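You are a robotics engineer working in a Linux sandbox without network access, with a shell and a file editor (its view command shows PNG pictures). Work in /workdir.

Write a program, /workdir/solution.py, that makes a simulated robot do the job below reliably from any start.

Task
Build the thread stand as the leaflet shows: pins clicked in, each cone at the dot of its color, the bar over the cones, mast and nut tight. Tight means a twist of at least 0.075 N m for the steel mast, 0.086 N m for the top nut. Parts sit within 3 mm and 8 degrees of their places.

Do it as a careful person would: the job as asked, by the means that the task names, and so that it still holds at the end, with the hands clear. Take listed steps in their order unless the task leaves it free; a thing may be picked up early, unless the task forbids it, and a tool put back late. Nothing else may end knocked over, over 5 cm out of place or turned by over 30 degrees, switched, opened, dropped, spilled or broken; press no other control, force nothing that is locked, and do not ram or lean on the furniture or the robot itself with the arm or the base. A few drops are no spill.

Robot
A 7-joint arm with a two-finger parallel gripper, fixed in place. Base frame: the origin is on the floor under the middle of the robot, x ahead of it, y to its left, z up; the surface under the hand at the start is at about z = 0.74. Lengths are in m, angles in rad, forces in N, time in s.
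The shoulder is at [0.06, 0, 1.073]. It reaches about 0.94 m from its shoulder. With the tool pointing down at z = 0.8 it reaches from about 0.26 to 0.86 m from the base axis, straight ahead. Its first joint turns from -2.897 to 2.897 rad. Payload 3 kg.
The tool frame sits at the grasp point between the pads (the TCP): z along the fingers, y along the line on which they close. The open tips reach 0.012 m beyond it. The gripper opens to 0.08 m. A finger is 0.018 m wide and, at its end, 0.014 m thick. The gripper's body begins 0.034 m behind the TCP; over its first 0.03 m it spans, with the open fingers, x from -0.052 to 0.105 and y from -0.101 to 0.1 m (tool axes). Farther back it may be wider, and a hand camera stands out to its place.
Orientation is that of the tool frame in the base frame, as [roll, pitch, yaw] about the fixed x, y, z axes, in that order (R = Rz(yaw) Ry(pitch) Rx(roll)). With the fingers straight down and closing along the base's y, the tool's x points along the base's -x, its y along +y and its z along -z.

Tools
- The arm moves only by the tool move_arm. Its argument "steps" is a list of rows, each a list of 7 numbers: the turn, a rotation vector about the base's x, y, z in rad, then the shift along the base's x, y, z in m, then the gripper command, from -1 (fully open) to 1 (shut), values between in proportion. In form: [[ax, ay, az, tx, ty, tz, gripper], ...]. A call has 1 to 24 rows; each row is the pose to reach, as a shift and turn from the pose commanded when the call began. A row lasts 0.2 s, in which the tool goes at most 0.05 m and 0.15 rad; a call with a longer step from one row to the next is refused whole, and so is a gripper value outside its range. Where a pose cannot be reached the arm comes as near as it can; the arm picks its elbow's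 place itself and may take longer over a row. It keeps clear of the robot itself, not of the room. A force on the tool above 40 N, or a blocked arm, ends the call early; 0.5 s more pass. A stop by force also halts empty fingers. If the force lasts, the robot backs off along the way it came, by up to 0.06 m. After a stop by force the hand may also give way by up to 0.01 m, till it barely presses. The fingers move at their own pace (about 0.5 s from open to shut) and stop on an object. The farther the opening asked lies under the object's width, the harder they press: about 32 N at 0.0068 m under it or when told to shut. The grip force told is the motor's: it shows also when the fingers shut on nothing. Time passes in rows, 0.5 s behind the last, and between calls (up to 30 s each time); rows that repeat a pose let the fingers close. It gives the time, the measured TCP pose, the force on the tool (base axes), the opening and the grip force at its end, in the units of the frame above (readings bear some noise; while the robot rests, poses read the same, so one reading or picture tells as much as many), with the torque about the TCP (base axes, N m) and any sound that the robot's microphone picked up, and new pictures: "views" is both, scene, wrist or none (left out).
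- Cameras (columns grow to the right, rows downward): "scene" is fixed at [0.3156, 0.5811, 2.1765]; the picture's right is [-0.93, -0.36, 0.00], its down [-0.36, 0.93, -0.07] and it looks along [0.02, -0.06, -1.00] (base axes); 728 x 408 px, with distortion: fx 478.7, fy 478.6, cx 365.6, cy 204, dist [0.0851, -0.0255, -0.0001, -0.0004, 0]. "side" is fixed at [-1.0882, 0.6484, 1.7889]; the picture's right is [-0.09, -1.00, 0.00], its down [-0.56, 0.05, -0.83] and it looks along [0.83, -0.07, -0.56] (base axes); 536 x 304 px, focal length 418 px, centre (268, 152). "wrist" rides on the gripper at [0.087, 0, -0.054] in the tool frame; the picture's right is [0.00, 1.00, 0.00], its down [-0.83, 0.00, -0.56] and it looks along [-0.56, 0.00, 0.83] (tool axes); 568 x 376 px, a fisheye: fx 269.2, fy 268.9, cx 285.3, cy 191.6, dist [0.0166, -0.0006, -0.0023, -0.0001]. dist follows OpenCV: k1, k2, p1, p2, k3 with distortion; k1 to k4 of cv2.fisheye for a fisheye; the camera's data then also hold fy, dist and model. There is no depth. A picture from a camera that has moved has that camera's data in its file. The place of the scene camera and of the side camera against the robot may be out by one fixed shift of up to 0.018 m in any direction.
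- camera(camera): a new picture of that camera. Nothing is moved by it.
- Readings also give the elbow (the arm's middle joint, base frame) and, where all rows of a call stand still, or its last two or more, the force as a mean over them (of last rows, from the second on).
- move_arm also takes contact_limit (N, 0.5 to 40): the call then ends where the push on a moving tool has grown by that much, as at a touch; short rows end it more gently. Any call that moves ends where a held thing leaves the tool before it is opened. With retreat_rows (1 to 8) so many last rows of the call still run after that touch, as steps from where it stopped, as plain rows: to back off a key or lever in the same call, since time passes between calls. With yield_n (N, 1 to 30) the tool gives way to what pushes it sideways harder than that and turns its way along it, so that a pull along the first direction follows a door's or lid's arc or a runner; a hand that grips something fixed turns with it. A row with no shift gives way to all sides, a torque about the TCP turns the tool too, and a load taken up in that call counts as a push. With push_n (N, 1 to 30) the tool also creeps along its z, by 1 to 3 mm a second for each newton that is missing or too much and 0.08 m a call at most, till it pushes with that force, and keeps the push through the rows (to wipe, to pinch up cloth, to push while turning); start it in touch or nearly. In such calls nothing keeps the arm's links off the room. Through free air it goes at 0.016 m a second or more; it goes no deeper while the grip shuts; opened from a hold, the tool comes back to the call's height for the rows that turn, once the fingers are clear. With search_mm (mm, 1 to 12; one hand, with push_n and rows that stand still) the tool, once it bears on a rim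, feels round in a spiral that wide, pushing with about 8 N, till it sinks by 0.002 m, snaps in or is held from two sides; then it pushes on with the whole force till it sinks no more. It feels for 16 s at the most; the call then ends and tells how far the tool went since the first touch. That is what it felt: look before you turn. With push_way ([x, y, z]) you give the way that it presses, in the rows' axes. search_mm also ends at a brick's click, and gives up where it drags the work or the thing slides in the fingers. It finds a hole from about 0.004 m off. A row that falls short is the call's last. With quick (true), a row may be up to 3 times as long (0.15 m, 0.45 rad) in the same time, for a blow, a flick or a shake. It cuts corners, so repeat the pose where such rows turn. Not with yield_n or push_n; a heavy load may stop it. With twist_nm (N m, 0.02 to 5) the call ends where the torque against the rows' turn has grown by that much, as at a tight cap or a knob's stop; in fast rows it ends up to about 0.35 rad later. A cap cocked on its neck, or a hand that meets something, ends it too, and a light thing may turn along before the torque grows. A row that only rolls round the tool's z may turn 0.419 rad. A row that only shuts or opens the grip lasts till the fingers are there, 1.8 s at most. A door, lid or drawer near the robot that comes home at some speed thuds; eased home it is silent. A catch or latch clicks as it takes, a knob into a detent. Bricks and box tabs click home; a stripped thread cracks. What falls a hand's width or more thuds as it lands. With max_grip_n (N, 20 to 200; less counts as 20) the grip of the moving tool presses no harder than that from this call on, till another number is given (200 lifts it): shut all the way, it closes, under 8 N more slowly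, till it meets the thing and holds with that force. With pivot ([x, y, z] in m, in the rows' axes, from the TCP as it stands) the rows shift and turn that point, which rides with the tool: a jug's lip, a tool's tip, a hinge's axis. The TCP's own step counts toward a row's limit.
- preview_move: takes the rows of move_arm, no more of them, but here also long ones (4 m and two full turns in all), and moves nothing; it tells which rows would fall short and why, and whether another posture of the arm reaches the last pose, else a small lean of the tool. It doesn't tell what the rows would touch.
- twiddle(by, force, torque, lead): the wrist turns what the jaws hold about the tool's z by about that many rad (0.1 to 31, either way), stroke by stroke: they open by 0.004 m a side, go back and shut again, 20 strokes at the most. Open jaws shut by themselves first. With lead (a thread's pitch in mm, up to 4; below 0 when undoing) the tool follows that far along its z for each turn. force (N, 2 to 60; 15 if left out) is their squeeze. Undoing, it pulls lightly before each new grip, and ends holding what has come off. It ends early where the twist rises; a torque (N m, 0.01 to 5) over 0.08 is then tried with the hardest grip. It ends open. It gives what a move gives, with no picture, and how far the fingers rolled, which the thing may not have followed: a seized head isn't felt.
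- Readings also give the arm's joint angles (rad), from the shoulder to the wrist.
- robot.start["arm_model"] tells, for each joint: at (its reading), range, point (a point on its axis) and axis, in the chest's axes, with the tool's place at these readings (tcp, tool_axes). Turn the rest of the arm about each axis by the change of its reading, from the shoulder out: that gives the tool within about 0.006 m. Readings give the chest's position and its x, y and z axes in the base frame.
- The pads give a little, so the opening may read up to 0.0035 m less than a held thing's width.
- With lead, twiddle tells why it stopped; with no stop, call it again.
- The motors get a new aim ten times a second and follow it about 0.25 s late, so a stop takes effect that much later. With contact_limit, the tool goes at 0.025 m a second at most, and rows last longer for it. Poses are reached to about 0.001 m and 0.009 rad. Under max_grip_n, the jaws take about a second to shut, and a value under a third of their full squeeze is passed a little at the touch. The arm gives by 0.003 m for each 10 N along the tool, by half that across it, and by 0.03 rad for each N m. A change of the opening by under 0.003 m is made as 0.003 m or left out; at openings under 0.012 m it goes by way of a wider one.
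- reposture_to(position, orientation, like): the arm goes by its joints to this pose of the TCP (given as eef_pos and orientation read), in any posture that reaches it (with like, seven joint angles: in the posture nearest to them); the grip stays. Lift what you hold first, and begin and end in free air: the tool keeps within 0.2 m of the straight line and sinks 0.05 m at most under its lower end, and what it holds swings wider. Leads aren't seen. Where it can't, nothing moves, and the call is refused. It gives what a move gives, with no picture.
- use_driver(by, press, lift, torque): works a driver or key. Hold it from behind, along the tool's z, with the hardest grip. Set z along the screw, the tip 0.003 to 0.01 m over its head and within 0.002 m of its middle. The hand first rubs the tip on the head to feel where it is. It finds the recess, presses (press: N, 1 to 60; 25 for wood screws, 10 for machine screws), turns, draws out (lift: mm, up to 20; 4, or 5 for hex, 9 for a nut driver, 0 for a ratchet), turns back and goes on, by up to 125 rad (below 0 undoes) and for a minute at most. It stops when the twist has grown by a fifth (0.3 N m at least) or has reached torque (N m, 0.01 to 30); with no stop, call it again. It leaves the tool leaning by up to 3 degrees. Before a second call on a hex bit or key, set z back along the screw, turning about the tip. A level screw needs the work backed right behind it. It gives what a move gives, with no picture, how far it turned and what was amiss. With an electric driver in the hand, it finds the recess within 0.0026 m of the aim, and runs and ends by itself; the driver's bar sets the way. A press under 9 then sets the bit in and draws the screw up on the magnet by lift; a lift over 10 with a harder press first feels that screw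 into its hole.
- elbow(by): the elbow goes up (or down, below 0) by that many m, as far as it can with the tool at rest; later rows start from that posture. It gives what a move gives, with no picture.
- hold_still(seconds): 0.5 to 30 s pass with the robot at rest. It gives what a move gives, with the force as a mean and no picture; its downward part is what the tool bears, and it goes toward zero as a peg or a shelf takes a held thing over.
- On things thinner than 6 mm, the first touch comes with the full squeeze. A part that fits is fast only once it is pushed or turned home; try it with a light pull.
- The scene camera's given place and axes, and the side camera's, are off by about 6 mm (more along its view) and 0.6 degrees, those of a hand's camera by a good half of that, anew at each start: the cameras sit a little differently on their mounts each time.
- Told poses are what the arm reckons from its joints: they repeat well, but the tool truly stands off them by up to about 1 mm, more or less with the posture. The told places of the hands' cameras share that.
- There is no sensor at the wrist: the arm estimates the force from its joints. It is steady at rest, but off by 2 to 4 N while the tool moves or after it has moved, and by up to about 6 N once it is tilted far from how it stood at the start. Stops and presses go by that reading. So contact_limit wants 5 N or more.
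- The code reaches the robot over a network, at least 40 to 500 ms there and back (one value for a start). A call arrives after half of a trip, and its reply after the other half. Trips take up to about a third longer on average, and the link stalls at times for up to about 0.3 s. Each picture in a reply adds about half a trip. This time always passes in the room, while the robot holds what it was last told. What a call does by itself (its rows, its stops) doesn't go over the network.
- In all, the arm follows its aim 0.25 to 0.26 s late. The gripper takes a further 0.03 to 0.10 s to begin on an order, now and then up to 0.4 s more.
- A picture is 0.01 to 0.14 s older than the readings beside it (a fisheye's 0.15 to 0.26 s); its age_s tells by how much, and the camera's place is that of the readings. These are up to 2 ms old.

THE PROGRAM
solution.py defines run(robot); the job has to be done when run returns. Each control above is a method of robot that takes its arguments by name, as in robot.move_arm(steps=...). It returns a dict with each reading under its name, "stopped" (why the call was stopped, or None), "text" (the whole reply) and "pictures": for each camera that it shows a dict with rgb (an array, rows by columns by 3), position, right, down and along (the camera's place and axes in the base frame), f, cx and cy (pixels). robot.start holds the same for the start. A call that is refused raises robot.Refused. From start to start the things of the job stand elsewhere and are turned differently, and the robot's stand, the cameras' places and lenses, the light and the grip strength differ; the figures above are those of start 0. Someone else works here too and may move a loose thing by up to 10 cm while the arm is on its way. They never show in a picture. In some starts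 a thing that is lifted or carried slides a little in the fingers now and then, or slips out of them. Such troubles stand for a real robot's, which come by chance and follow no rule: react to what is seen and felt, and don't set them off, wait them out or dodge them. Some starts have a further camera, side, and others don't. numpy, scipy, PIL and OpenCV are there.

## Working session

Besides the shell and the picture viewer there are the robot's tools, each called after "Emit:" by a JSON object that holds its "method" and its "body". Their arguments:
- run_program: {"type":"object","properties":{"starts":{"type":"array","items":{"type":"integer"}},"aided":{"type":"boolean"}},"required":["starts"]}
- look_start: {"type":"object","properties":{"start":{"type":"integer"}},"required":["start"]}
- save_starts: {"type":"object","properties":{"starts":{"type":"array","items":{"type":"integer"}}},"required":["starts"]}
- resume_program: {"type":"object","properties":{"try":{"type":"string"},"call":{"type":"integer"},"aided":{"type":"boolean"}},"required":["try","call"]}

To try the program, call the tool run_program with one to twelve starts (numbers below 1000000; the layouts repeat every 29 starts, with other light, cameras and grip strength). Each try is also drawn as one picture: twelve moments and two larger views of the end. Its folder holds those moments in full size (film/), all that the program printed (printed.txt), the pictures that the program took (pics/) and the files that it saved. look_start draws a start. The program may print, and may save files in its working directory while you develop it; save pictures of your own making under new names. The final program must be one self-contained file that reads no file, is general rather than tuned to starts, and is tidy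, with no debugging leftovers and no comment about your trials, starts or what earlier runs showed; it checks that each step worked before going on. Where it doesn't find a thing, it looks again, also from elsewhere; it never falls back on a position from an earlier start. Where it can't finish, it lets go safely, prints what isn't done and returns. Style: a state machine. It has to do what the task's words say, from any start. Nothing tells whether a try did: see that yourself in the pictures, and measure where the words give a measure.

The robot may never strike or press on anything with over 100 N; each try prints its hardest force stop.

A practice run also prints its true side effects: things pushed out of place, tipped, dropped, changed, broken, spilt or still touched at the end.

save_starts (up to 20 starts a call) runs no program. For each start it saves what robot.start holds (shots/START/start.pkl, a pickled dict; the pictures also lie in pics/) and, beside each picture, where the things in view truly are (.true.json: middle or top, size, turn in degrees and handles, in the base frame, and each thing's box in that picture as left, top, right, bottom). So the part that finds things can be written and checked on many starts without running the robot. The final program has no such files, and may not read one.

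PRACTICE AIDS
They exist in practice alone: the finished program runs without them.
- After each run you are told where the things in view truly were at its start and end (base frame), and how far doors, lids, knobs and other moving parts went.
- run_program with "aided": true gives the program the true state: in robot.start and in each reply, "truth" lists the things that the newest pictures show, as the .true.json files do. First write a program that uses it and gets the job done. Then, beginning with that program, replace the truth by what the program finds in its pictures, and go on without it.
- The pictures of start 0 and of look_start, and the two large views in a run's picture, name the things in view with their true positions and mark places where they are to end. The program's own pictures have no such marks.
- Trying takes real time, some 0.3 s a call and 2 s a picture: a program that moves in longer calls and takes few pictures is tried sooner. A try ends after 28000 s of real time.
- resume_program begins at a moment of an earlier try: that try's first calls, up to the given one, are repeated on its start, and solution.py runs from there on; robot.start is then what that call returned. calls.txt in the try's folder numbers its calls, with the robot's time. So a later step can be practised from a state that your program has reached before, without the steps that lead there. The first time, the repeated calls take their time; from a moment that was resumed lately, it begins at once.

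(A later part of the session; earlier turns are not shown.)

```bash
cd /workdir && sed -n 431,860p src/h_build.py
```

```text
            shifted = any(np.linalg.norm(other.xy - xy) < 0.015 for xy in self.spares_shifted)
            near = other is not thing and np.linalg.norm(other.xy - thing.middle[:2]) < 0.25
            if shifted or not near or other.lean or other.kind not in SIGHT_HEIGHT:
                continue
            rest = [standing for standing in scene.things(but=thing) if standing is not other]

            def outcome(*spot):
                return best_of(self.pick_grips(thing, cloud([*rest, *spot])))[0]

            starts = ranked(self.pick_grips(other, scene.obstacles(but=other)))
            if outcome() > ease + 0.2 and self.plan_slide(other, starts, HANDLING[other.kind].opening, circle(16),
                                                          0.12 if scene.wanted(other) else 0.03, outcome, ease + 0.15):
                if not scene.wanted(other):
                    self.spares_shifted.append(self.job.place.position[:2])
                return True
        return False

    @staticmethod
    def drags(thing):
        """Where the fingertips could press on the thing, and the ways they could then move it."""
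        if thing.lean:
            if np.sin(thing.lean) < 0.7:
                return [([thing.middle + HEIGHT[thing.kind] / 2 * UP], circle(16))] * (thing.kind in DISCS)
            *centre, radius = balls(thing)[len(balls(thing)) // 2]
            crest = lift([centre[:2]], min(centre[2] + radius, thing.top))
            along, across = (heading(thing.yaw + turn + np.array([0.0, np.pi])) for turn in (0.0, np.pi / 2))
            rolls = [(crest - radius * lift(0.5 * way, 0.13), [way]) for way in across if thing.kind not in RODS]
            return [(crest, along)] + rolls
        if thing.kind == "pad":
            return [(lift(thing.xy + reach * circle(8), thing.top), circle(16)) for reach in (0.008, 0.016)]
        return [(lift([thing.xy], thing.top), circle(16))] if thing.kind in ("bar", "nut") else []

    def plan_drag(self, thing, ease):
        """Plans to slide or roll a part with the fingertips to where the hand has more room for it."""
        def outcome(spot):
            return best_of(self.pick_grips(spot, others))[0]

        others, longest = self.scene.obstacles(but=thing), 0.24 if thing.lean else 0.12
        yaws = thing.yaw + (np.array([-np.pi, np.pi]) / 2 if thing.kind in RODS else Planner.YAWS)
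        return any(self.plan_slide(thing, self.planner.touches(points, yaws, others), DRAG_OPENING, ways, longest,
                                   outcome, ease + 0.2) for points, ways in self.drags(thing))

    # ---- states: fetching a part

    def drag(self):
        """Puts the fingertips on a flat part and slides it along."""
        arm, thing, start, end = self.arm, self.job.thing, self.job.pick, self.job.place
        arm.opening = DRAG_OPENING
        view = self.look_from(self.viewpoint(thing.middle, start, self.LOOK_HEIGHT, 0.3))
        self.scene.check(view)
        arm.raise_elbow()
        self.scene.loose.remove(thing)
        view = self.look_from(self.planner.within_reach(start.at_height(start.position[2] + 0.028)))
        if not self.still_there(view, thing):
            raise Setback(f"the {thing.kind} is no longer where it was")
        arm.steer(np.zeros(3), start.position[:2], start.axes, start.position[2] + np.array([0.018, 0.01]), contact_limit=7)
        for _ in range(3):
            arm.shift(start.position[2] - 0.012 - arm.position[2], step=0.002, contact_limit=5)
            DBG('  touch', (arm.position - start.position) * 1e3, arm.reply['ft_force'], arm.reply['stopped'])
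            if arm.position[2] < start.position[2] + 0.003:
                break
        arm.shift(-0.002, rest=1)
        DBG('  press', (arm.position - start.position) * 1e3, arm.reply['ft_force'])
        arm.line(arm.aim + end.position - start.position, step=0.005, contact_limit=20, views="wrist")
        DBG('  dragged', (arm.position - end.position) * 1e3, arm.reply['stopped'], arm.reply['ft_force'], PIC())
        arm.shift(0.03, step=0.01)
        self.setbacks += 1
        return State.RECOVER

    def inspect(self):
        """Looks whether the part and what stands round it are still there, and measures its place."""
        thing, grip = self.job.thing, self.job.pick
        self.arm.opening = HANDLING[thing.kind].opening
        is_rod = thing.kind in RODS
        point = lift(thing.xy, thing.foot + np.mean(RODS[thing.kind]) if is_rod else thing.top)
        views = [self.look_from(self.viewpoint(point, grip, self.LOOK_HEIGHT, 0.35 if is_rod else 0.3, aside))
                 for aside in ((0.09, -0.09) if is_rod else (0.0,))]
        self.scene.check(views[-1])
        self.arm.raise_elbow()
        if is_rod:
            xy, evidence = find_rod(views, thing)
            DBG('  rod', round(evidence, 2))
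            xy = xy if evidence > 0.35 else None
        elif thing.kind == "bar":
            bar = fit_rigid(thing, bar_marks(views[0], thing, 0.008))
            xy = bar and bar.xy
            if bar:
                self.job.pick = replace(grip, yaw=grip.yaw + wrap(bar.yaw - thing.yaw))
                thing.yaw = bar.yaw
        else:
            slant = 0.55 - 0.12 * (self.setbacks % 3)
            xy = measure_round(self.look_from(self.viewpoint(point, grip, thing.top + 0.06, slant)), thing)
        if xy is None:
            raise Setback(f"the {thing.kind} is no longer where it was")
        DBG('  seen', (xy - thing.xy) * 1e3)
        self.job.pick = replace(self.job.pick, position=grip.position + lift(xy - thing.xy, 0.0))
        thing.xy = xy
        return State.PICK

    def still_there(self, view, thing):
        """A last glance from just above the part."""
        if thing.kind == "bar":
            return bool(bar_marks(view, thing, 0.003))
        if thing.kind in RODS or thing.lean:
            return True
        if thing.kind in DISCS:
            redness = view.sample(lift(thing.xy + (RADIUS[thing.kind] - 0.006) * circle(12), thing.top))[:, 2]
            DBG('  redness', np.nanmin(redness), np.isfinite(redness).sum())
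            return (redness < 0.3).sum() <= 1
        rim = lift(thing.xy + 0.014 * circle(8), thing.top)
        return not view.project(rim)[1].all() or measure_round(view, thing, 0.004) is not None

    def pick(self):
        """Comes down round the part, shuts the jaws on it and lifts it clear."""
        arm, thing, grip = self.arm, self.job.thing, self.job.pick
        handling, depth = HANDLING[thing.kind], grip.position[2]
        above = max(thing.top + 0.024, depth + 0.02)
        arm.opening = self.opening(thing, grip.yaw)
        there = self.still_there(self.look_from(self.planner.within_reach(grip.at_height(above))), thing)
        self.scene.loose.remove(thing)
        DBG('  there', there, PIC())
        if not there and self.setbacks < 2:
            raise Setback(f"the {thing.kind} is no longer where it was")
        heights = [above - 0.007, (above + depth) / 2 - 0.003, depth + 0.003, depth]
        arm.steer(np.zeros(3), grip.position[:2], grip.axes, heights, contact_limit=7)
        DBG('  at', (arm.position - grip.position) * 1e3, SWIVEL(self))
        if np.linalg.norm(arm.position - grip.position) > 0.0025:
            raise Setback(f"the fingers did not get round the {thing.kind}")
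        arm.set_jaws(handling.squeeze)
        arm.set_jaws(handling.squeeze, rest=14 if thing.kind == "pad" else 0, views="wrist")
        DBG('  grip', arm.width, arm.reply['grasp_force'], PIC())
        if abs(arm.width - handling.width) > 0.004 or not arm.feels_grip():
            raise Setback(f"the jaws did not get hold of the {thing.kind}")
        self.load = Load.of(thing, arm.position, arm.axes)
        self.felt = felt_pixels(self.view(), thing) if thing.kind == "pad" and not thing.lean else None
        for _ in range(2):
            stopped = arm.shift(depth + 0.036 - arm.position[2], step=0.006, contact_limit=20)
            self.check_hold()
            if not stopped:
                return State.SET_DOWN if self.job.station is None else State.CARRY
        self.let_go()
        raise Setback(f"the {thing.kind} did not come up")

    def upright(self, xy, z, yaw):
        """The pose at which the load hangs upright, with its underside over xy at the height z."""
        return self.load.pose(Thing(self.load.kind, xy, yaw, z))

    def hover(self, xy, z, yaw):
        return self.look_from(self.planner.within_reach(self.upright(xy, z, yaw)))

    def carry(self):
        """Takes the part over its place, looks where the base is now and how the part sits in the hand."""
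        scene, job = self.scene, self.job
        low = HANDLING[self.load.kind].entry + 0.03
        view = self.hover(scene.base.at(job.station), low, job.place.yaw)
        if not job.thing.lean and not scene.track_base(view):
            grip = Pose(self.arm.position, job.place.yaw, self.arm.pose.tilt)
            poses = self.viewpoints(lift(scene.base.at(job.station), PLATE), scene.landmarks(), grip,
                                    max(grip.position[2], 1.02), scene.obstacles())
            if not any(scene.track_base(self.look_from(pose)) for pose in poses[:7:3]):
                raise Setback("the base is no longer where it was")
            view = self.hover(scene.base.at(job.station), low, job.place.yaw)
        DBG('  arrive', PIC(), self.arm.width)
        self.arm.raise_elbow()
        if self.load.kind == "pad": DBG('  felt', self.felt.sum(), (view.redness()[self.felt] < 0.25).sum())
        if self.load.kind == "pad" and (view.redness()[self.felt] < 0.25).sum() > 50 and self.setbacks < 3:
            raise Setback("the pad has slid in the fingers")
        return State.FIT

    # ---- states: fitting it

    @property
    def foot(self):
        """Where the underside of the load is."""
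        return self.arm.position + self.arm.axes @ self.load.foot

    def lower(self, z):
        """Lowers the load's underside to z, or till it bears on something; mere rubbing does not stop it."""
        for _ in range(5):
            before = self.foot[2]
            stopped = self.arm.shift(z - before, step=0.003, rest=1, contact_limit=6)
            self.check_hold()
            if not stopped or before - self.foot[2] < 0.0015 or self.foot[2] < z + 0.002:
                break

    def press(self, force, rows, **options):
        self.arm.line(rest=rows, push_n=force, push_way=[0, 0, -1], **options)
        self.check_hold()

    def approach(self, xy, axes, entry, goal):
        """Lowers the load at xy, well aimed by the time it gets to the entry, on to the goal or till it bears."""
        heights = entry + np.array([0.020, 0.013, 0.008, 0.005, 0.0025])
        self.arm.sounds = ""
        self.arm.steer(self.load.foot, xy, axes, heights, contact_limit=7)
        self.check_hold()
        DBG('  over', (self.foot - lift(xy, entry)) * 1e3, SWIVEL(self))
        self.lower(goal)
        DBG('  lowered', (self.foot - lift(xy, entry)) * 1e3, self.arm.sounds)

    def tap_round(self, xy):
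        """Taps the load down at places round xy till it sinks. A pin with play would follow a rubbing search."""
        landed = self.foot[2]
        for offset in np.r_[0.002 * circle(6), 0.004 * circle(12)]:
            self.arm.shift(landed + 0.006 - self.foot[2], step=0.005)
            self.arm.steer(self.load.foot, xy + offset, self.arm.axes, [landed + 0.003], contact_limit=7)
            self.lower(landed - 0.007)
            DBG('  search tap', offset * 1e3, (self.foot - lift(xy, landed)) * 1e3)
            if self.foot[2] < landed - 0.004:
                return True
        return False

    def put_on(self, xy, axes, entry, goal):
        """Lowers the load onto the pin or into the hole at xy, and feels for it if need be. Did it go in?

        A part that has slid down in the fingers bears too early, so the height alone doesn't tell.
        """
        self.approach(xy, axes, entry, goal)
        found = self.foot[2] < entry - 0.0025 or self.arm.clicked()
        if not found and self.load.kind != "pad":
            if self.load.kind in ("holder", "cone"):
                found = self.tap_round(xy)
            else:
                self.press(8, 3, search_mm=6 if self.load.retries else 4)
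                found = "sank" in (self.arm.reply["stopped"] or "") or self.arm.clicked()
                DBG('  search', (self.foot - lift(xy, entry)) * 1e3, self.arm.sounds, (self.arm.reply['stopped'] or '')[17:50])
            self.lower(goal)
        return found or self.foot[2] < entry - 0.0025

    def let_go(self):
        opening, self.load = HANDLING[self.load.kind].opening, None
        self.arm.set_jaws(opening)
        self.arm.aim_at_reading()

    def fit(self):
        """Brings the part down to its seat or onto its thread."""
        kind, place = self.load.kind, self.job.place
        handling = HANDLING[kind]
        yaw = place.yaw
        if kind == "bar":
            yaw += wrap(2 * (self.scene.base.yaw - yaw)) / 2
        goal = handling.release - (0.003 if handling.release == handling.seat else 0.0)
        xy = self.scene.base.at(self.job.station)
        if not self.put_on(xy, self.upright(xy, goal, yaw).axes, handling.entry, goal):
            raise Setback(f"the {kind} did not find its place")
        if kind == "pin":
            self.click_in()
        elif kind in THREAD_PITCH:
            self.start_thread()
        elif kind != "pad" and self.foot[2] > (handling.entry + handling.release) / 2:
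            raise Setback(f"the {kind} got stuck on its way down")
        self.let_go()
        self.scene.put_on_base(kind, self.job.station)
        self.arm.withdraw()
        return State.TIGHTEN if self.scene.slack else State.VERIFY

    def click_in(self):
        for force in (25, 30, 30):
            self.press(force, 7)
            DBG('  press', force, self.arm.sounds, (self.foot[2] - HANDLING['pin'].seat) * 1e3)
            if self.arm.clicked():
                return
        raise Setback("the pin did not click in")

    def start_thread(self):
        """Gives the part a quarter turn, unless it is a mast that was picked up lying and is held by its middle."""
        self.screwed = 0.0
        if not self.job.thing.lean:
            self.arm.turn_about(self.foot[:2], -np.pi / 2, push_n=5, push_way=[0, 0, -1])
            self.check_hold()
            DBG('  quarter', (self.foot[2] - HANDLING[self.load.kind].seat) * 1e3, self.arm.reply['stopped'])

    def push_down(self):
        """Pushes a pad that is caught on the tip of its pin down, with a fingertip on either side of the pin."""
        station, tip = self.scene.caught_pad(self.views), HANDLING["pad"].entry
        poses = ranked((merit / (0.1 + abs(pose.tilt)), pose) for merit, pose in self.place_grips("pad", station, self.scene))
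        if not poses:
            raise Setback("the hand has no room to push the pad down")
        self.arm.opening = 0.018
        self.travel(self.planner.within_reach(poses[0].at_height(tip + 0.05)))
        self.arm.steer(np.zeros(3), poses[0].position[:2], poses[0].axes, [tip + 0.04, tip + 0.034], contact_limit=7)
        for _ in range(3):
            stopped = self.arm.shift(tip - 0.005 - self.arm.position[2], step=0.003, contact_limit=8)
            DBG('  push down', (self.arm.position[2] - tip) * 1e3, self.arm.reply['ft_force'], stopped)
            if not stopped:
                break
        self.setbacks += 1
        return State.RECOVER

    def reach_round(self, kind, xy, yaw, z):
        """Brings the open hand down round the mast or a part that is on it."""
        self.arm.opening = HANDLING[kind].opening
        self.travel(self.planner.within_reach(Pose(lift(xy, self.scene.seated("nut", 0.0).top + 0.04), yaw)))
        if self.arm.steer(np.zeros(3), xy, pointing(yaw), z + np.array([0.03, 0.02, 0.008, 0.0]), contact_limit=7):
            raise Setback(f"the fingers did not get round the {kind}")

    def tighten(self):
        """Screws the part down. It pauses just short of the thread's end, while the bar can still be turned."""
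        arm, scene, kind = self.arm, self.scene, self.scene.slack
        xy, z = scene.base.xy, HANDLING[kind].seat + HANDLING[kind].hold_at + 0.0015
        if np.linalg.norm(arm.position - lift(xy, z)) > 0.035 or abs(arm.pose.tilt) > 0.4:
            self.reach_round(kind, xy, self.planner.polar(xy)[1], z)
        for _ in range(3):
            # The hand sags as it turns, so it is aimed anew after every few strokes.
            arm.ease_wrist(*self.planner.roll_range)
            arm.steer(np.zeros(3), xy, pointing(arm.pose.yaw), [z] * 3)
            rolled, twist = arm.twiddle(10, THREAD_PITCH[kind])
            DBG('  twiddle', (arm.position - lift(xy, z)) * 1e3, rolled, arm.reply.get('heard'), arm.reply['stopped'])
            self.screwed += rolled / (2 * np.pi) * THREAD_PITCH[kind] / 1000
            if twist >= TIGHT_ENOUGH:
                scene.slack = None
                break
        arm.set_jaws(HANDLING[kind].opening)
        arm.line(self.planner.ceiling(arm.pose, scene.seated(kind, 0.0).top + 0.035).position, step=0.015)
        arm.turn_about(arm.aim[:2], arm.joints[6] + 0.4)
        if scene.slack and self.screwed > 3 * THREAD_LENGTH:
            scene.doubt_last()
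            raise Setback(f"the {kind} does not come tight")
        if not scene.slack and self.screwed < THREAD_LENGTH / 2:
            scene.doubt_last()
            raise Setback(f"the {kind} jammed before it was down")
        return State.VERIFY

    def look_at_fitted(self, kind, station):
        """A view that shows the part in its place, if need be from another side; None if there is none."""
        scene, part = self.scene, self.scene.seated(kind, station)
        if kind in ("bar", "nut"):
            centre, z = lift(part.xy, 0.90), 1.12
            points = [lift(scene.seated("bar", 0.0).at(x), part.top) for x in STATIONS]
        else:
            centre, z = lift(part.xy, PLATE), self.LOOK_HEIGHT
            points = list(lift(part.xy + 1.3 * RADIUS[kind] * circle(6), part.top if kind != "mast" else 0.85))
        grip = Pose(self.arm.position, self.arm.pose.yaw)
        poses = self.viewpoints(centre, 2 * points + scene.landmarks(), grip, z, scene.obstacles(but_station=station))
        for pose in poses[:7:3]:
            view = self.look_from(pose)
            scene.track_base(view)
            if scene.sits(view, kind, station) and (kind != "nut" or scene.track_bar(view)):
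                return view
        return None

    def verify(self):
        """Looks whether the part last fitted sits where it should."""
        kind, station = self.scene.fitted[-1]
        view = self.look_at_fitted(kind, station)
        if not view:
            self.scene.doubt_last()
            raise Setback(f"the {kind} does not show in its place")
        DBG('  done', PIC(), self.arm.reply['time_s'], 'skew %.1f' % np.degrees(self.scene.skew) if self.scene.skew else '')
        self.setbacks = 0
        self.scene.check(view)
        return State.CHOOSE

    def align(self):
        """Turns the bar on the mast until it is over the cones."""
        arm, scene, bar = self.arm, self.scene, self.scene.seated("bar", 0.0)
        self.alignments += 1
        yaw = self.planner.polar(bar.xy)[1] + 0.8 + scene.skew / 2
        yaw += wrap(2 * (bar.yaw - yaw)) / 2
        self.reach_round("bar", bar.xy - 0.032 * heading(yaw), yaw, bar.foot + HANDLING["bar"].hold_at - 0.002)
        arm.set_jaws(0.0, max_grip_n=20)
        arm.turn_about(bar.xy, -scene.skew)
        arm.line(rest=2)
        arm.set_jaws(HANDLING["bar"].opening, max_grip_n=200)
        arm.shift(0.04, step=0.015)
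        scene.skew = 0.0
        if not self.look_at_fitted("bar", 0.0):
            raise Setback("the bar does not show on the mast")
        DBG('  aligned', PIC(), 'skew %.1f' % np.degrees(scene.skew))
        return State.CHOOSE

    # ---- states: when something has gone wrong

    def set_down(self):
        """Puts the load on its new spot, or back where it came from."""
        thing, rest = self.job.thing, self.job.place if self.job.station is None else self.job.pick
        foot = rest.position + rest.axes @ self.load.foot
        in_rack = thing.foot == IN_RACK
        entry = RACK if in_rack else foot[2]
        self.travel(self.planner.within_reach(rest.at_height(rest.position[2] + entry - foot[2] + 0.03)))
        if in_rack:
            rests = self.put_on(thing.xy, rest.axes, entry, IN_RACK - 0.0005) and self.foot[2] < entry - 0.005
        else:
            self.approach(foot[:2], rest.axes, entry, entry - 0.0005)
            rests = self.foot[2] < entry + 0.02
        if not rests:
            raise Setback(f"the {thing.kind} could not be set down")
        thing.xy, thing.foot = self.foot[:2], TABLE if self.job.station is None else thing.foot
        self.let_go()
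        self.arm.withdraw()
        if thing.lean:
            self.setbacks += 1
        else:
            self.scene.loose.append(thing)
        return State.RECOVER if self.setbacks else State.CHOOSE

    def recover(self):
        """Frees the hand and goes back to looking."""
        if self.load and not self.holding():
            self.load = None
        if self.setbacks > self.MOST_SETBACKS + bool(self.load):
            return State.FINISH
        if self.load:
            self.rise()
            self.load.retries += 1
            return State.CARRY if self.job.station is not None and self.load.retries % 2 else State.SET_DOWN
        if self.job and self.arm.opening < HANDLING[self.job.thing.kind].opening:
            self.arm.set_jaws(HANDLING[self.job.thing.kind].opening)
        self.unwind()
        return State.SURVEY if self.tour else State.EXPLORE

    def finish(self):
        """Lets go of whatever is still held, where it bears on something, and takes the hand clear."""
        if self.load:
            self.lower(TABLE)
            self.let_go()
        self.rise()
        self.arm.opening = 0.08
        self.travel(self.lookout(self.planner.polar(self.arm.position)[1]))
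        return State.END


def run(robot):
    Builder(robot).run()
```

```bash
cd /workdir && cat src/f_arm.py src/z_debug.py
```

```text
# ---------------------------------------------------------------- moving the arm

class Arm:
    """Moves the tool to absolute poses, by keeping track of the pose last commanded."""

    FELL_SHORT = "the arm fell short"

    def __init__(self, robot):
        self.robot = robot
        self.opening = 0.08
        self.sounds = ""
        self.read(robot.start)
        self.aim_at_reading()

    def read(self, reply):
        self.reply = reply
        self.position = np.array(reply["eef_pos"], float)
        self.axes = Rotation.from_euler("xyz", reply["orientation"]).as_matrix()
        self.width = reply["gripper_width"]
        self.joints = np.array(reply["joint angles"], float)
        self.sounds += str(reply.get("heard") or "")
        return reply

    def clicked(self):
        return "snap" in self.sounds or "click" in self.sounds

    def feels_grip(self):
        return self.reply["grasp_force"] > 0.8

    def aim_at_reading(self):
        self.aim, self.aim_axes = self.position, self.axes

    def astray(self):
        turn = Rotation.from_matrix(self.aim_axes @ self.axes.T).magnitude()
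        return "out of reach" in self.reply["text"] or np.linalg.norm(self.aim - self.position) > 0.02 or turn > 0.08

    @property
    def pose(self):
        x, y, _ = self.axes.T
        yaw = np.arctan2(-y[0], y[1])
        return Pose(self.position, yaw, np.arctan2(-x[2], -x[:2] @ heading(yaw)))

    def spaced(self, frames, step):
        """The way from the present aim through the frames (position, axes), in rows of at most step."""
        path = [(self.aim, self.aim_axes)]
        for position, axes in frames:
            start, start_axes = path[-1]
            turn = Rotation.from_matrix(axes @ start_axes.T).as_rotvec()
            count = max(1, int(np.ceil(max(np.linalg.norm(position - start) / step, np.linalg.norm(turn) / 0.14))))
            path += [(start + share * (position - start), Rotation.from_rotvec(share * turn).as_matrix() @ start_axes)
                     for share in np.arange(1, count + 1) / count]
        return path[1:]

    def run(self, frames, step=0.04, views="none", **options):
        """Goes through the frames. Returns why it stopped early, or None.

        The robot at times takes softly held felt for lost; the move goes on as long as the jaws still feel it.
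        """
        path, stopped = self.spaced(frames, step), None
        for _ in range(60):
            part, path = path[:21], path[21:]
            rows = [[*Rotation.from_matrix(axes @ self.aim_axes.T).as_rotvec(), *(position - self.aim),
                     1 - self.opening / 0.04] for position, axes in part]
            reply = self.read(self.robot.move_arm(steps=np.array(rows).tolist(), views="none" if path else views, **options))
            self.aim, self.aim_axes = part[-1]
            stopped = reply["stopped"] or ("push_n" not in options and self.astray() and self.FELL_SHORT) or None
            if stopped == self.FELL_SHORT: DBG('   ** short', PIC(), (self.aim - self.position) * 1e3, Rotation.from_matrix(self.aim_axes @ self.axes.T).as_rotvec(), len(rows), reply['text'][:150].replace('\n', ' '))
            if stopped or "push_n" in options:
                self.aim_at_reading()
            lost_in_row = re.search(r"row (\d+).*left the tool", stopped or "")
            if lost_in_row and self.opening > 0 and self.feels_grip():
                path = self.spaced(part[min(int(lost_in_row[1]), len(part)) - 1:] + path, step)
            elif stopped or not path:
                break
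        return stopped

    def line(self, position=None, axes=None, rest=0, **options):
        """Goes straight to a position and turns to the axes, then rests for so many rows."""
        frame = (self.aim if position is None else position, self.aim_axes if axes is None else axes)
        return self.run([frame] * (1 + rest), **options)

    def shift(self, dz, **options):
        """Goes up or down by dz."""
        return self.line(self.aim + dz * UP, **options)

    def withdraw(self):
        """Lifts the open hand a little, which also lets go of any push that the arm still kept up."""
        self.shift(0.018, step=0.01, rest=2)
        self.aim_at_reading()

    def follow(self, legs, **options):
        """Follows a route's legs, with a short halt at each corner."""
        frames = []
        for leg in legs:
            last = frames[-1] if frames else (self.aim, self.aim_axes)
            if len(leg) > 1 or np.linalg.norm(leg[0].position - last[0]) > 0.002:
                poses = [leg[0], *leg[1:-1:2], leg[-1], leg[-1]]
                frames += [(pose.position, pose.axes) for pose in poses]
        goal = legs[-1][-1]
        return self.run(frames + [(goal.position, goal.axes)] * 2, **options)

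    def set_jaws(self, opening, rest=2, **options):
        """Felt gives way in jerks, each of which ends the call, so the order is repeated till it is carried out."""
        self.opening = opening
        for _ in range(4):
            if not self.line(rest=rest, **options):
                break

    def steer(self, point, target, axes, heights, **options):
        """Lowers a point of the tool (in its frame) over the target, through the heights.

        The joints stick a little, so each step takes up what the readings show is still amiss. The force
        estimate jumps at times, so a stop counts only when it comes again at the same step.
        """
        for index, z in enumerate(heights):
            gain = 1.0 if index == 0 else 0.8
            for _ in range(2):
                turn = Rotation.from_matrix(axes @ self.axes.T).as_rotvec() * (gain if index < 2 else 0.0)
                turned = Rotation.from_rotvec(turn).as_matrix()
                error = lift(target, z) - (self.position + turned @ self.axes @ point)
                stopped = self.line(self.aim + error * [gain, gain, 1.0], turned @ self.aim_axes,
                                    step=0.015, rest=1, **options)
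                if not stopped:
                    break
                DBG('   ** steer', index, PIC(), self.reply['ft_force'], stopped[:90])
            if stopped:
                return stopped
        return None

    def turn_about(self, xy, angle, **options):
        """Swings the tool round the upright line through xy."""
        centre = lift(xy, 0.0)
        turns = Rotation.from_rotvec(np.outer(np.linspace(0, angle, int(abs(angle) / 0.12) + 2)[1:], UP)).as_matrix()
        return self.run([(centre + turn @ (self.aim - centre), turn @ self.aim_axes) for turn in turns], **options)

    def twiddle(self, by, pitch):
        """Screws in what is between the jaws. Returns how far the fingers rolled, and the twist that ended it."""
        reply = self.read(self.robot.twiddle(by=by, force=15, torque=TIGHT, lead=pitch))
        self.aim_at_reading()
        self.opening = self.width
        why = reply["stopped"] or ""
        slipped = re.search(r"at about ([\d.]+) N m", why)
        return abs(reply["fingers rolled"]), TIGHT if "torque asked for" in why else float(slipped[1]) if slipped else 0.0

    def ease_wrist(self, least, most):
        """Turns the last joint back from the end of its range, where it would hold up the whole arm."""
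        if not least + 0.1 < self.joints[6] < most - 0.1:
            back = np.clip(self.joints[6], least + 0.5, most - 0.5) - self.joints[6]
            self.line(axes=self.axes @ Rotation.from_euler("z", back).as_matrix())

    def raise_elbow(self):
        self.read(self.robot.elbow(by=0.3))

    def twisted(self):
        """Whether the upper arm has wound itself far from its plain posture."""
        return abs(self.joints[2]) > 1.05

    def straighten(self, pose):
        """Goes by the joints to a pose that faces away from the robot, in the plain posture."""
        orientation = Rotation.from_matrix(pose.axes).as_euler("xyz")
        try:
            self.read(self.robot.reposture_to(position=pose.position.tolist(), orientation=orientation.tolist(),
                                              like=[float(pose.yaw), 0.2, 0.0, 1.6, 0.0, 1.3, 0.0]))
        except self.robot.Refused:
            DBG('   ** refused')
            self.raise_elbow()
        self.aim_at_reading()


_N = [0, 0]
np.set_printoptions(precision=2, suppress=True, linewidth=200)
_LOG = [None]
def DBG(*a):
    t = ' '.join(str(round(float(x), 4) if isinstance(x, (float, np.floating)) else x) for x in a).replace('np.float64', '').replace('array', '')
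    if _LOG[0]: _LOG[0].write(t + '\n'); _LOG[0].flush()
    else: _print(t)
import builtins
_print = builtins.print
def print(*a):
    _print(*[str(x)[:110] for x in a])
    if _LOG[0]: DBG('>>>', PIC(), *a)
def PIC(): return f'c{_N[0]}/p{_N[1]}'
def SWIVEL(b):
    q = b.arm.reply['joint angles']; pose = b.arm.pose; po = b.planner.posture(pose)
    if po is None: return 'unreach'
    line = unit(po.wrist - b.planner.shoulder); e = np.array(b.arm.reply['elbow']) - b.planner.shoulder
    up = unit(UP - line * line[2]); return 'swivel %.0f' % np.degrees(np.arctan2(e @ np.cross(up, line), e @ up))
class _Counting:
    def __init__(s, r): s.r = r; s.start = r.start; s.Refused = getattr(r, 'Refused', Exception)
    def __getattr__(s, n):
        f = getattr(s.r, n)
        def g(**k):
            _N[0] += 1
            if n == 'move_arm' and _DROP[0] is not None and len(k['steps']) > _DROP[0]:
                j, _DROP[0] = _DROP[0], None
                rows = [list(r) for r in k['steps'][:j + 3]]; shut = rows[0][6]
                rows += [list(rows[-1]) for _ in range(j + 3 - len(rows))]
                for r in rows[j:]: r[6] = 1 - _DROP[1] / 0.04
                o = f(steps=rows, views='none'); DBG('   ** DROP', PIC(), o.get('heard'), o['eef_pos'])
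                o = f(steps=[[0, 0, 0, 0, 0, 0, shut]] * 3, views='none'); _N[0] += 1
                o['stopped'] = 'the held thing left the tool'
                return o
            if n == 'move_arm' and _DROP[0] is not None: _DROP[0] -= len(k['steps'])
            o = f(**k)
            for t in o.get('truth') or []:
                if t['name'] != 'x' and _LOG[0]:
                    with open('truth.jsonl', 'a') as h: h.write(json.dumps([_N[1], t]) + '\n')
            if 'wrist' in (o.get('pictures') or {}): _N[1] += 1; o['pictures']['wrist']['_n'] = _N[1]
            if 'out of reach' in o['text'] and n != 'elbow': DBG('   !!', _N[0], n, 'out of reach', o['joint angles'])
            if 'left the tool' in o['text'] and 'contact_limit' in k: DBG('   !!', _N[0], n, 'left tool in touch move')
            if _N[0] >= _UNTIL: raise _Stop()
            if o.get('heard') and o['heard'] != 'snap' or o.get('stopped') and 'contact_limit' not in k and 'push_n' not in k and n == 'move_arm': DBG('   !!', _N[0], n, o.get('heard'), o.get('stopped'))
            return o
        return g
_DROP = [None, 0.0]
_DROPS = {}     # (kind, n-th carry) -> share of the way
_CARRIES = {}
import json
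_hover, _follow = Builder.hover, Arm.follow
def _hover2(b, *a):
    key = (b.load.kind, _CARRIES.get(b.load.kind, 0))
    if getattr(b.load, 'seen', None) is None:
        b.load.seen = True; _CARRIES[key[0]] = key[1] + 1
        if key in _DROPS: b.arm.share = _DROPS[key]; _DROP[1] = HANDLING[key[0]].opening
    return _hover(b, *a)
def _follow2(arm, legs, **k):
    share = arm.__dict__.pop('share', None)
    if share is not None: _DROP[0] = int(share * sum(len(l) // 2 + 2 for l in legs if len(l) > 1))
    return _follow(arm, legs, **k)
Builder.hover, Arm.follow = _hover2, _follow2
import pickle, sys, types, io, base64, zlib
_CL = [Scene, Thing, Pose, Load, Job, Planner, Arm, Builder, State]
class _P(pickle.Pickler):
    def persistent_id(s, o):
        if isinstance(o, type) and o in _CL: return o.__name__
        if isinstance(o, State): return 'State.' + o.name
        if isinstance(o, _Counting): return 'None'
        if isinstance(o, View): return '_view(%r, %r)' % (o.picture.get('_n'), o.gap)
    def reducer_override(s, o):
        if type(o) in _CL and not isinstance(o, State):
            d = dict(o.__dict__)
            if type(o) is Arm: d['reply'] = {k: v for k, v in d['reply'].items() if k != 'pictures'}
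            return (object.__new__, (type(o),), d)
        return NotImplemented
class _U(pickle.Unpickler):
    def persistent_load(s, p): return eval(p)
def _view(n, gap):
    v = object.__new__(View); v.picture = {'_n': n}; v.gap = gap; return v
def _revive(b, root):
    import glob
    F = sorted(glob.glob(root + '/pics/*_wrist.png'), key=lambda f: int(f.split('/')[-1].split('_')[0]))
    for _, v in getattr(b, 'tour', []):
        n = v.picture['_n']; p = json.load(open(F[n].replace('.png', '.json'))); p['rgb'] = cv2.imread(F[n])[..., ::-1].copy(); p['_n'] = n
        v.__init__(p, b.scene.mount, b.scene.table, v.gap)
    b.root = root
    if not hasattr(b.scene, 'kit'):
        c = copy.copy(b.scene); c.kit = []; c.fitted = []; c.map([v for _, v in b.tour]); b.scene.kit = c.loose
    b.views = []
    for o, d in ((b, dict(screwed=0.005, alignments=0)), (b.scene, dict(slack=None, skew=0.0))):
        for k, v in d.items(): o.__dict__.setdefault(k, v)
def _dump(o):
    f = io.BytesIO(); _P(f).dump(o); return f.getvalue()
def _load(b): return _U(io.BytesIO(b)).load()
def CHECKPOINT(b, state):
    if _LOG[0]:
        with open('states.pkl', 'ab') as f: pickle.dump((_N[0], state.name, _dump(b), _N[1]), f)
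_RESUME = None
_UNTIL = 1e9
class _Stop(Exception): pass
def run(robot):
    try: _run(robot)
    except _Stop: pass
def _run(robot):
    _LOG[0] = open('debug.txt', 'w')
    r = _Counting(robot)
    if 'SETUP' in globals(): SETUP(robot)
    if _RESUME is None:
        return EXPERIMENT(Builder(r)) if 'EXPERIMENT' in globals() else Builder(r).run()
    n, name, blob, p = pickle.loads(zlib.decompress(base64.b64decode(_RESUME)))
    b = _load(blob); _revive(b, getattr(b, 'root', _ROOT)); b.arm.robot = r; b.arm.reply = robot.start; _N[0] = n
    if 'EXPERIMENT' in globals(): return EXPERIMENT(b)
    b.run(State[name])

def SURVEYED(b):
    c = b.scene
    DBG('survey', PIC(), *[f"{t.kind[:4]}({t.xy[0]:.3f},{t.xy[1]:.3f}" + (f",{np.degrees(t.yaw):.0f})" if t.yaw else f",z{t.foot:.3f})" if t.foot > 0.741 else ")") for t in c.things()[:3] + c.loose])
def CHOSEN(b, merit):
    j = b.job; az = b.planner.polar
    DBG(f'== {j.thing.kind} {j.station} from {j.thing.xy.round(3)} r {az(j.thing.xy)[0]:.2f} tilt {np.degrees(j.pick.tilt):.0f}/{np.degrees(j.place.tilt):.0f} lean {np.degrees(j.thing.lean):.0f} merit {merit:.2f} rel {np.degrees(wrap(j.pick.yaw - az(j.thing.xy)[1])):.0f} -> {np.degrees(wrap(j.place.yaw - az(j.place.position)[1])):.0f}', j.place.position[:2] if j.station is None else '')
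```

```bash
cd /workdir && cat src/g_scene.py
```

```text
# ---------------------------------------------------------------- what is where

class Scene:
    """The map of the table, and what the pictures say about it."""

    def __init__(self):
        self.mount = np.zeros(6)    # the camera's calibration
        self.table = self.white = self.dots = None      # colours
        self.base = self.rack = self.leaflet = None
        self.kit = []               # the loose things as they were first seen
        self.loose = []             # parts that are still to be taken, and the spare cones
        self.fitted = []            # (kind, station) of what is on the base
        self.slack = None           # the kind of part that sits on its thread, and is not tight yet
        self.skew = 0.0             # of the bar on the mast, from the row of cones
        self.missed = []            # things that a single view failed to show
        self.outline = None         # of the table top

    def open_places(self, kind):
        return sorted((x for x in PLACES[kind] if (kind, x) not in self.fitted), key=abs)

    @property
    def step(self):
        """The kind of part that the leaflet asks for next."""
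        return next((kind for kind in ORDER if self.open_places(kind)), None)

    def seated(self, kind, station):
        return Thing(kind, self.base.at(station), self.base.yaw + self.skew * (kind == "bar"), HANDLING[kind].seat)

    def put_on_base(self, kind, station):
        self.fitted.append((kind, station))
        self.slack = kind if kind in THREAD_PITCH else None

    def doubt_last(self):
        """Takes the part last put on the base off the map."""
        self.fitted.pop()
        self.slack = None

    def things(self, but=None, but_station=None):
        standing = [thing for thing in (self.base, self.rack, self.leaflet, *self.loose) if thing and thing is not but]
        return standing + [self.seated(kind, x) for kind, x in self.fitted if x != but_station]

    def obstacles(self, but=None, but_station=None):
        return cloud(self.things(but, but_station))

    def candidates(self, kind, station):
        """The upright, loose parts that would do for the station."""
        things = [thing for thing in self.loose if thing.kind == kind and not thing.lean]
        if kind != "cone" or not things:
            return things
        gaps = [colour_gap(cone.colour - self.white, self.dots[station] - self.white) for cone in things]
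        return [things[np.argmin(gaps)]] if min(gaps) < 0.3 else []

    def wanted(self, thing):
        """Whether the loose thing is one of the parts that go on the stand."""
        return any(thing in self.candidates(thing.kind, x) for x in self.open_places(thing.kind))

    def ahead(self, kind):
        """The scene as it will be when the turn of this kind of part comes."""
        earlier, scene = ORDER[:ORDER.index(kind)], copy.copy(self)
        scene.fitted = self.fitted + [(step, x) for step in earlier for x in self.open_places(step)]
        scene.loose = [thing for thing in self.loose if thing.kind not in earlier or not self.wanted(thing)]
        return scene

    # ---- the base

    def landmarks(self):
        """The points by which the base can be told."""
        holes = [lift(self.base.at(x), PLATE) for x in self.open_places("pin")]
        return holes + [lift(self.base.at(x, DOT_OFFSET), PLATE) for x in STATIONS]

    def marks(self, view, base, reach):
        return base_marks(view, base, reach, self.open_places("pin"))

    def track_base(self, view):
        """Brings the base's place up to date from the marks in the view. False if they aren't there."""
        marks = self.marks(view, self.base, 0.006)
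        fitted = fit_rigid(self.base, marks)
        shifts = np.array([xy - self.base.at(*own) for own, xy in marks]).reshape(-1, 2)
        DBG('  base', len(marks), np.r_[(fitted.xy - self.base.xy) * 1e3, np.degrees(wrap(fitted.yaw - self.base.yaw))] if fitted else (shifts * 1e3).round(1).tolist())
        turn = wrap(fitted.yaw - self.base.yaw) if fitted else 0.0
        if abs(turn) > np.radians(1):
            self.base = fitted
        elif fitted or len(marks) >= 2 and np.ptp(shifts, axis=0).max() < 0.0015:
            self.base = replace(self.base, xy=self.base.xy + np.median(shifts, 0), yaw=self.base.yaw + 0.2 * turn)
        else:
            return len(marks) == 1 and np.linalg.norm(shifts) < 0.0015
        return True

    def measure_base(self, views, base):
        for reach in (0.012, 0.004):
            base = base and fit_rigid(base, [mark for view in views for mark in self.marks(view, base, reach)])
        return base

    def find_base(self, views):
        base = find_long(Plan(views, PLATE), "base", least=0.08)
        return base and orient_base(views, base)

    def calibrate(self, views, base):
        calibration = calibrate(views, base, self.mount)
        if not calibration:
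            raise Setback("the camera could not be calibrated on the base")
        self.mount, self.base = calibration
        self.white = plate_colour(views, self.base, 0.09, 0.03)
        self.dots = {x: plate_colour(views, self.base, x, DOT_OFFSET) for x in STATIONS}

    # ---- the other things

    def map(self, views):
        """Finds everything on the table anew."""
        base = self.measure_base(views, self.base) or self.measure_base(views, self.find_base(views))
        if not base:
            raise Setback("the base is not to be seen")
        self.base = base
        top = Plan(views, TABLE)
        self.outline = table_outline(top)
        self.leaflet = find_long(top, "leaflet", [base]) or self.leaflet
        rack = find_long(Plan(views, TABLE + HEIGHT["rack"] / 2), "rack")
        if rack and not (self.rack and np.abs(self.rack.own(rack.at(np.array([-0.1, 0.1])))[:, 1]).max() < 0.008
                         and np.linalg.norm(rack.xy - self.rack.xy) < 0.01):
            self.rack = rack
        bar = find_long(Plan(views, TABLE + HEIGHT["bar"]), "bar", [base]) if self.open_places("bar") else None
        self.loose = [bar] if bar else []
        if self.rack and self.open_places("pin"):
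            self.rack, rods = find_rods(views, self.rack, bool(self.open_places("mast")))
            self.loose += rods
        large = [thing for thing in (base, self.rack, self.leaflet, bar) if thing]
        for kind in ("cone", "pad", "holder", "nut"):
            margin = RADIUS[kind] + (0.002 if kind == "pad" else -0.006)
            for thing in find_round(views, kind):
                crowded = any(np.linalg.norm(thing.xy - other.xy) < RADIUS[other.kind] + 0.008
                              for other in self.loose if other.kind in SIGHT_HEIGHT)
                if not crowded and not any(other.covers(thing.xy, margin) for other in large):
                    self.loose.append(thing)
        for thing in self.loose:
            if thing.kind == "cone":
                thing.colour = yarn_colour(views, thing)

    def take_stock(self, views):
        """Notes the parts that were overlooked at first, those that slid down a pin unseen, and the bar's turn."""
        for thing in self.loose:
            known = [part for part in self.kit if part.kind == thing.kind]
            if (len(known) < sum(other.kind == thing.kind for other in self.things())
                    and all(np.linalg.norm(part.xy - thing.xy) > 0.01 for part in known)):
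                self.kit.append(replace(thing))
        kind = self.step
        for x in self.open_places(kind) if kind in ("pad", "holder", "cone") else ():
            is_missing = any(part.kind == kind for part in self.missing())
            if is_missing and sum(self.sits(view, kind, x) for view in views) >= 2:
                self.put_on_base(kind, x)
        for view in views if not self.open_places("bar") else ():
            if self.track_bar(view):
                break

    def caught_pad(self, views):
        """The station at which a pad hangs on the tip of the pin, or None."""
        for x in self.open_places("pad") if self.step == "pad" else ():
            ring = lift(self.base.at(x) + 0.015 * circle(12), HANDLING["pad"].entry)
            shares = [np.mean(view.sample(ring)[:, 2] > 0.35) for view in views if faces(view, ring)]
            if len(shares) >= 3 and np.percentile(shares, 30) > 0.6:
                return x
        return None

    # ---- parts that have fallen

    def missing(self):
        """The parts of the kit that are neither on the map nor on the base."""
        def unlike(part, thing):
            return np.linalg.norm((part.colour - thing.colour)[1:] if part.kind == "cone" else part.xy - thing.xy)

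        left = list(self.kit)
        for thing in self.loose + [replace(self.seated(kind, x), colour=self.dots.get(x)) for kind, x in self.fitted]:
            twins = [part for part in left if part.kind == thing.kind]
            if twins:
                left.remove(min(twins, key=lambda part: unlike(part, thing)))
        return sorted(left, key=lambda part: ORDER.index(part.kind))

    def vacant(self, points):
        """For each point, whether no known thing is there."""
        free = points[:, 2] > self.floor(points[:, :2], 0.001)
        for thing in self.things():
            if thing.kind in PROFILE:
                ends = thing.on_axis([0.0, HEIGHT[thing.kind]])
                free &= cylinder_gap(points, *ends, RADIUS[thing.kind]) > 0.002
            elif thing.kind in ("leaflet", "bar"):
                height = 1.0 if thing.kind == "leaflet" else HEIGHT["bar"]
                free &= ~thing.covers(points[:, :2], 0.001) | (np.abs(points[:, 2] - thing.foot - height / 2) > height / 2 + 0.002)
        return free

    def discount(self, views, part):
        """Has the views pass over the known things that could be taken for the part."""
        alike = [thing for thing in self.things() if thing.kind in PROFILE and (thing.kind in GREYS) == (part.kind in GREYS)]
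        for view in views:
            view.discount(alike)

    def traces(self, views, part):
        """Places that have the part's colour now, and did not look so when the table was first seen."""
        low, high = self.outline.min((0, 1)), self.outline.max((0, 1))
        xy = np.dstack(np.meshgrid(*map(np.arange, low, high, [0.003] * 2))).reshape(-1, 2)
        xy = xy[[cv2.pointPolygonTest(self.outline, place, True) > 0.01 for place in xy.tolist()]]
        places = lift(xy, self.floor(xy))
        points = places + min(RADIUS[part.kind], 0.01) * UP
        colours = np.array([view.sample(points) for view in views if view.earlier])
        votes = (np.nan_to_num(tinted(part, colours)) * [view.is_new(points) for view in views if view.earlier]).sum(0)
        return places[(votes > np.maximum(1.5, 0.25 * np.isfinite(colours[..., 0]).sum(0))) & self.vacant(points)]

    def seek(self, views, part):
        """The poses in which a missing part seems to lie, the likeliest first."""
        part, random = replace(part, origin=part), np.random.default_rng(len(views))
        self.discount(views, part)
        found = self.fit(views, part, self.traces(views, part), random.uniform(-np.pi, np.pi, 15000), random)
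        DBG('  seek', part.kind, [(round(e, 2), t.middle.round(3).tolist()) for e, t in found[:3]])
        guesses = []
        for evidence, guess in found:
            apart = all(np.linalg.norm(guess.middle - other.middle) > 0.025 for other in guesses)
            if apart and evidence > max(0.15, 0.6 * found[0][0]):
                guesses.append(guess)
        return guesses[:3]

    def refit(self, views, guess):
        """The evidence and the pose of a fallen part, from close views of where it seemed to be."""
        steps, random = np.arange(-0.024, 0.025, 0.001), np.random.default_rng(len(views))
        xy = guess.middle[:2] + np.dstack(np.meshgrid(steps, steps)).reshape(-1, 2)
        turns = np.pi * random.integers(2, size=30000) + random.standard_cauchy(30000) * 0.006 / HEIGHT[guess.kind]
        places, yaws = lift(xy, self.floor(xy)), guess.yaw + turns
        self.discount(views, guess)
        evidence, part = best_of(found for softness in (1.0, 0.5)
                                 for found in self.fit(views, guess, places, yaws, random, softness))
        if part and upside_down(views, part):
            part = part.posed(part.middle, part.yaw + np.pi, np.pi - part.lean)
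        DBG('  refit', evidence, part and (part.middle.round(4).tolist(), np.degrees([part.yaw, part.lean])))
        return evidence, part and self.settle(part)

    def fit(self, views, part, places, yaws, random, softness=1.0):
        """Pairs (evidence, part) for the poses at these places that the views bear out, the likeliest first."""
        def allowed(centres, axes):
            belly = np.interp(HEIGHT[part.kind] / 2, *PROFILE[part.kind]) * np.linalg.norm(axes[:, :2], axis=1)
            lowest = [centres + share * HEIGHT[part.kind] * axes - np.outer(belly, UP) for share in (-0.3, 0.0, 0.3)]
            return (np.all([point[:, 2] > self.floor(point[:, :2], -0.004) - 0.003 for point in lowest], 0)
                    & (centres[:, 2] - underside(part.kind, axes[:, 2]) > TABLE - 0.002)
                    & (tree.query(centres[:, :2])[0] < 0.006) & self.vacant(centres))

        if not len(places):
            return []
        tree = KDTree(places[:, :2])
        centres, axes = resting_poses(part.kind, places, yaws, random)
        if part.lean:
            centres[:500] = part.middle + random.normal(0, 0.002, (500, 3))
            axes[:500] = np.outer(random.choice([-1, 1], 500), part.axis)
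        return fit_outline(views, part, centres, axes, allowed, random, softness)

    def settle(self, part):
        """The part standing or lying squarely on what is under it, if its pose is near to that."""
        floor, size = self.floor(part.middle[:2]), max(HEIGHT[part.kind], 2 * RADIUS[part.kind])
        if part.lean < 0.1 + 0.002 / size and (part.kind != "pad" or part.foot < floor + 0.004):
            return part.rested(part.middle[:2], floor, 0.0, 0.0)
        for lean in (LYING[part.kind], np.pi):
            rested = part.rested(part.middle[:2], floor, part.yaw, lean)
            if abs(part.lean - lean) < 0.005 / size and abs(part.middle[2] - rested.middle[2]) < 0.003:
                return rested
        return part

    def floor(self, xy, margin=0.0):
        """The height of what a part would stand on there."""
        on_rack = self.rack.covers(xy, margin) if self.rack else False
        return np.where(on_rack, RACK, np.where(self.base.covers(xy, margin), PLATE, TABLE))

    # ---- what a single view tells

    def sits(self, view, kind, station):
        """Whether the view shows a part of this kind in its place on the base."""
        part = self.seated(kind, station)
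        if kind in RODS:
            evidence = rod_evidence([view], part.xy[None], RADIUS[kind], PLATE + 0.015, part.top - 0.025)[0]
            DBG('  rod stands', evidence)
            return evidence > 0.15
        if kind == "bar":
            return self.track_bar(view)
        if kind == "pad":
            xy = find_spot(view, part.xy, part.foot + 0.004, RADIUS["pad"], 0.008, REDNESS)
        elif kind == "holder":
            toward = unit(view.position[:2] - part.xy)
            arc = np.array([turn2(angle) @ toward for angle in (-0.7, 0.0, 0.7)])
            felt, cover = view.sample(lift(part.xy + np.multiply.outer([0.023, 0.011], arc), part.foot))[..., 2]
            if np.isfinite(felt).all(): DBG('  holder', felt, cover)
            return bool(np.median(felt) > 0.35 and np.all(np.abs(cover) < 0.25))
        else:
            xy = measure_round(view, part)
        if xy is not None: DBG('  sits', (xy - part.xy) * 1e3)
        return xy is not None and np.linalg.norm(xy - part.xy) < 0.003

    def track_bar(self, view):
        """Brings the turn of the bar on the mast up to date. False if it doesn't show there."""
        for turn in sorted(np.arange(-1.5, 1.55, 0.1), key=abs):
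            bar = Thing("bar", self.base.xy, self.base.yaw + self.skew + turn, HANDLING["bar"].seat)
            bar = fit_rigid(bar, bar_marks(view, bar, 0.008))
            if bar and np.linalg.norm(bar.xy - self.base.xy) < 0.004:
                self.skew = wrap(2 * (bar.yaw - self.base.yaw)) / 2
                return True
        return False

    def shows(self, view, point, thing):
        return faces(view, point) and in_sight(view.position, point, self.obstacles(but=thing), 0.02)

    def gone(self, view, thing):
        """Whether the view shows that the thing is no longer where the map has it."""
        if thing.kind in SIGHT_HEIGHT:
            return (faces(view, lift(thing.xy + 0.03 * circle(8), thing.top))
                    and self.shows(view, lift(thing.xy, thing.top), thing)
                    and measure_round(view, thing) is None and not sightings(view, thing.kind, thing.xy, 0.008))
        if thing.kind == "bar":
            places = thing.at(np.array([-0.135, -0.09, 0.09, 0.135]))
        elif thing.kind == "rack":
            places = thing.at(0.095 * np.array([1, 1, -1, -1]), 0.018 * np.array([1, -1, -1, 1]))
        else:
            return False
        shown = [point for point in lift(places, thing.top) if self.shows(view, point, thing)]
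        return len(shown) >= 2 and (material(thing.kind, view.sample(np.array(shown))) < 0.1).sum() >= 2

    def check(self, view):
        """Raises a setback if something has been moved, unless a survey has already disproved that."""
        for thing in self.things():
            disproved = any(np.linalg.norm(thing.xy - other.xy) < 0.012 for other in self.missed)
            if thing.foot == TABLE and not disproved and self.gone(view, thing):
                self.missed.append(thing)
                raise Setback(f"a {thing.kind} is no longer where it was")

    # ---- room on the table

    def on_table(self, thing):
        corners = thing.at(np.array([-0.14, 0.14])) if thing.kind == "bar" else [thing.xy]
        return all(cv2.pointPolygonTest(self.outline, xy.tolist(), True) > 0.045 for xy in corners)

    def free_spots(self, thing):
        """The round thing as it would stand at each place with room round it, those near its own first."""
        steps, others, home = np.arange(-0.51, 0.5, 0.03), self.obstacles(but=thing), thing.origin or thing
        shifts = sorted(np.dstack(np.meshgrid(steps, steps)).reshape(-1, 2), key=np.linalg.norm)
        moved = [replace(home, xy=home.xy + shift, foot=TABLE) for shift in shifts]
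        return [spot for spot in moved if self.on_table(spot) and room(spot, others) > 0.022]

    def slides(self, thing, ways, longest):
        """The thing as it would rest after each straight slide that meets nothing, the shortest first."""
        others = self.obstacles(but=thing)
        walls = others[others[:, 2] > self.floor(thing.middle[:2])]
        rolls = thing.kind != "pad" and np.sin(thing.lean) > 0.5
        needed = min(0.003, room(thing, walls) - (0.004 if rolls else 0.0005))
        for length in np.arange(0.01, longest + 0.005, 0.01):
            ways = [way for way in ways if room(replace(thing, xy=thing.xy + length * way), walls) > needed]
            moved = [thing.rested(thing.middle[:2] + length * way, TABLE, thing.yaw, LYING[thing.kind] if rolls else 0.0)
                     for way in ways]
            if round(100 * length) % 3 == 0:
                yield from (spot for spot in moved if self.on_table(spot) and room(spot, others) > needed)
```

```bash
cd /workdir && grep -n "between_jaws\|def may_swing\|def swings" src/*.py; cat dev/ed.py; cat /tmp/x3.py; ls; ls runs 2>/dev/null | tail -20
```

```text
import re
def sub(f,a,b,n=1):
    p='/workdir/src/'+f; s=open(p).read(); assert s.count(a)>=1,(f,a); assert n==0 or s.count(a)==n,(f,a,s.count(a)); open(p,'w').write(s.replace(a,b))
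def between(f,a,b,new):
    p='/workdir/src/'+f; s=open(p).read(); i=s.index(a); j=s.index(b,i) if b else len(s); open(p,'w').write(s[:i]+new+s[j:])
def SETUP(robot):
    i = SLOT(); _DROPS[('mast', 0)] = [0.3, 0.45, 0.6, 0.75, 0.9, 0.5][i % 6]; DBG('slot', i)
    Builder.MOST_SETBACKS = 5
    choose = Builder.choose
    def choose2(b):
        if b.scene.step != 'mast' and not b.scene.slack and not any(t.lean for t in b.scene.loose): raise _Stop()
        return choose(b)
    Builder.choose = choose2
dev
old_src
pics
runs
shots
solution.py
src
src_ctx6
src_ctx8
src_ctx9a
src_ctx9b
start0
tab.py
tab2.py
v
043_start22
043_start24
043_start33
044_start26
045_start104
045_start106
045_start110
045_start112
045_start114
045_start115
045_start116
045_start118
045_start125
045_start127
046_start1
046_start12
046_start18
046_start28
046_start3
046_start7
```

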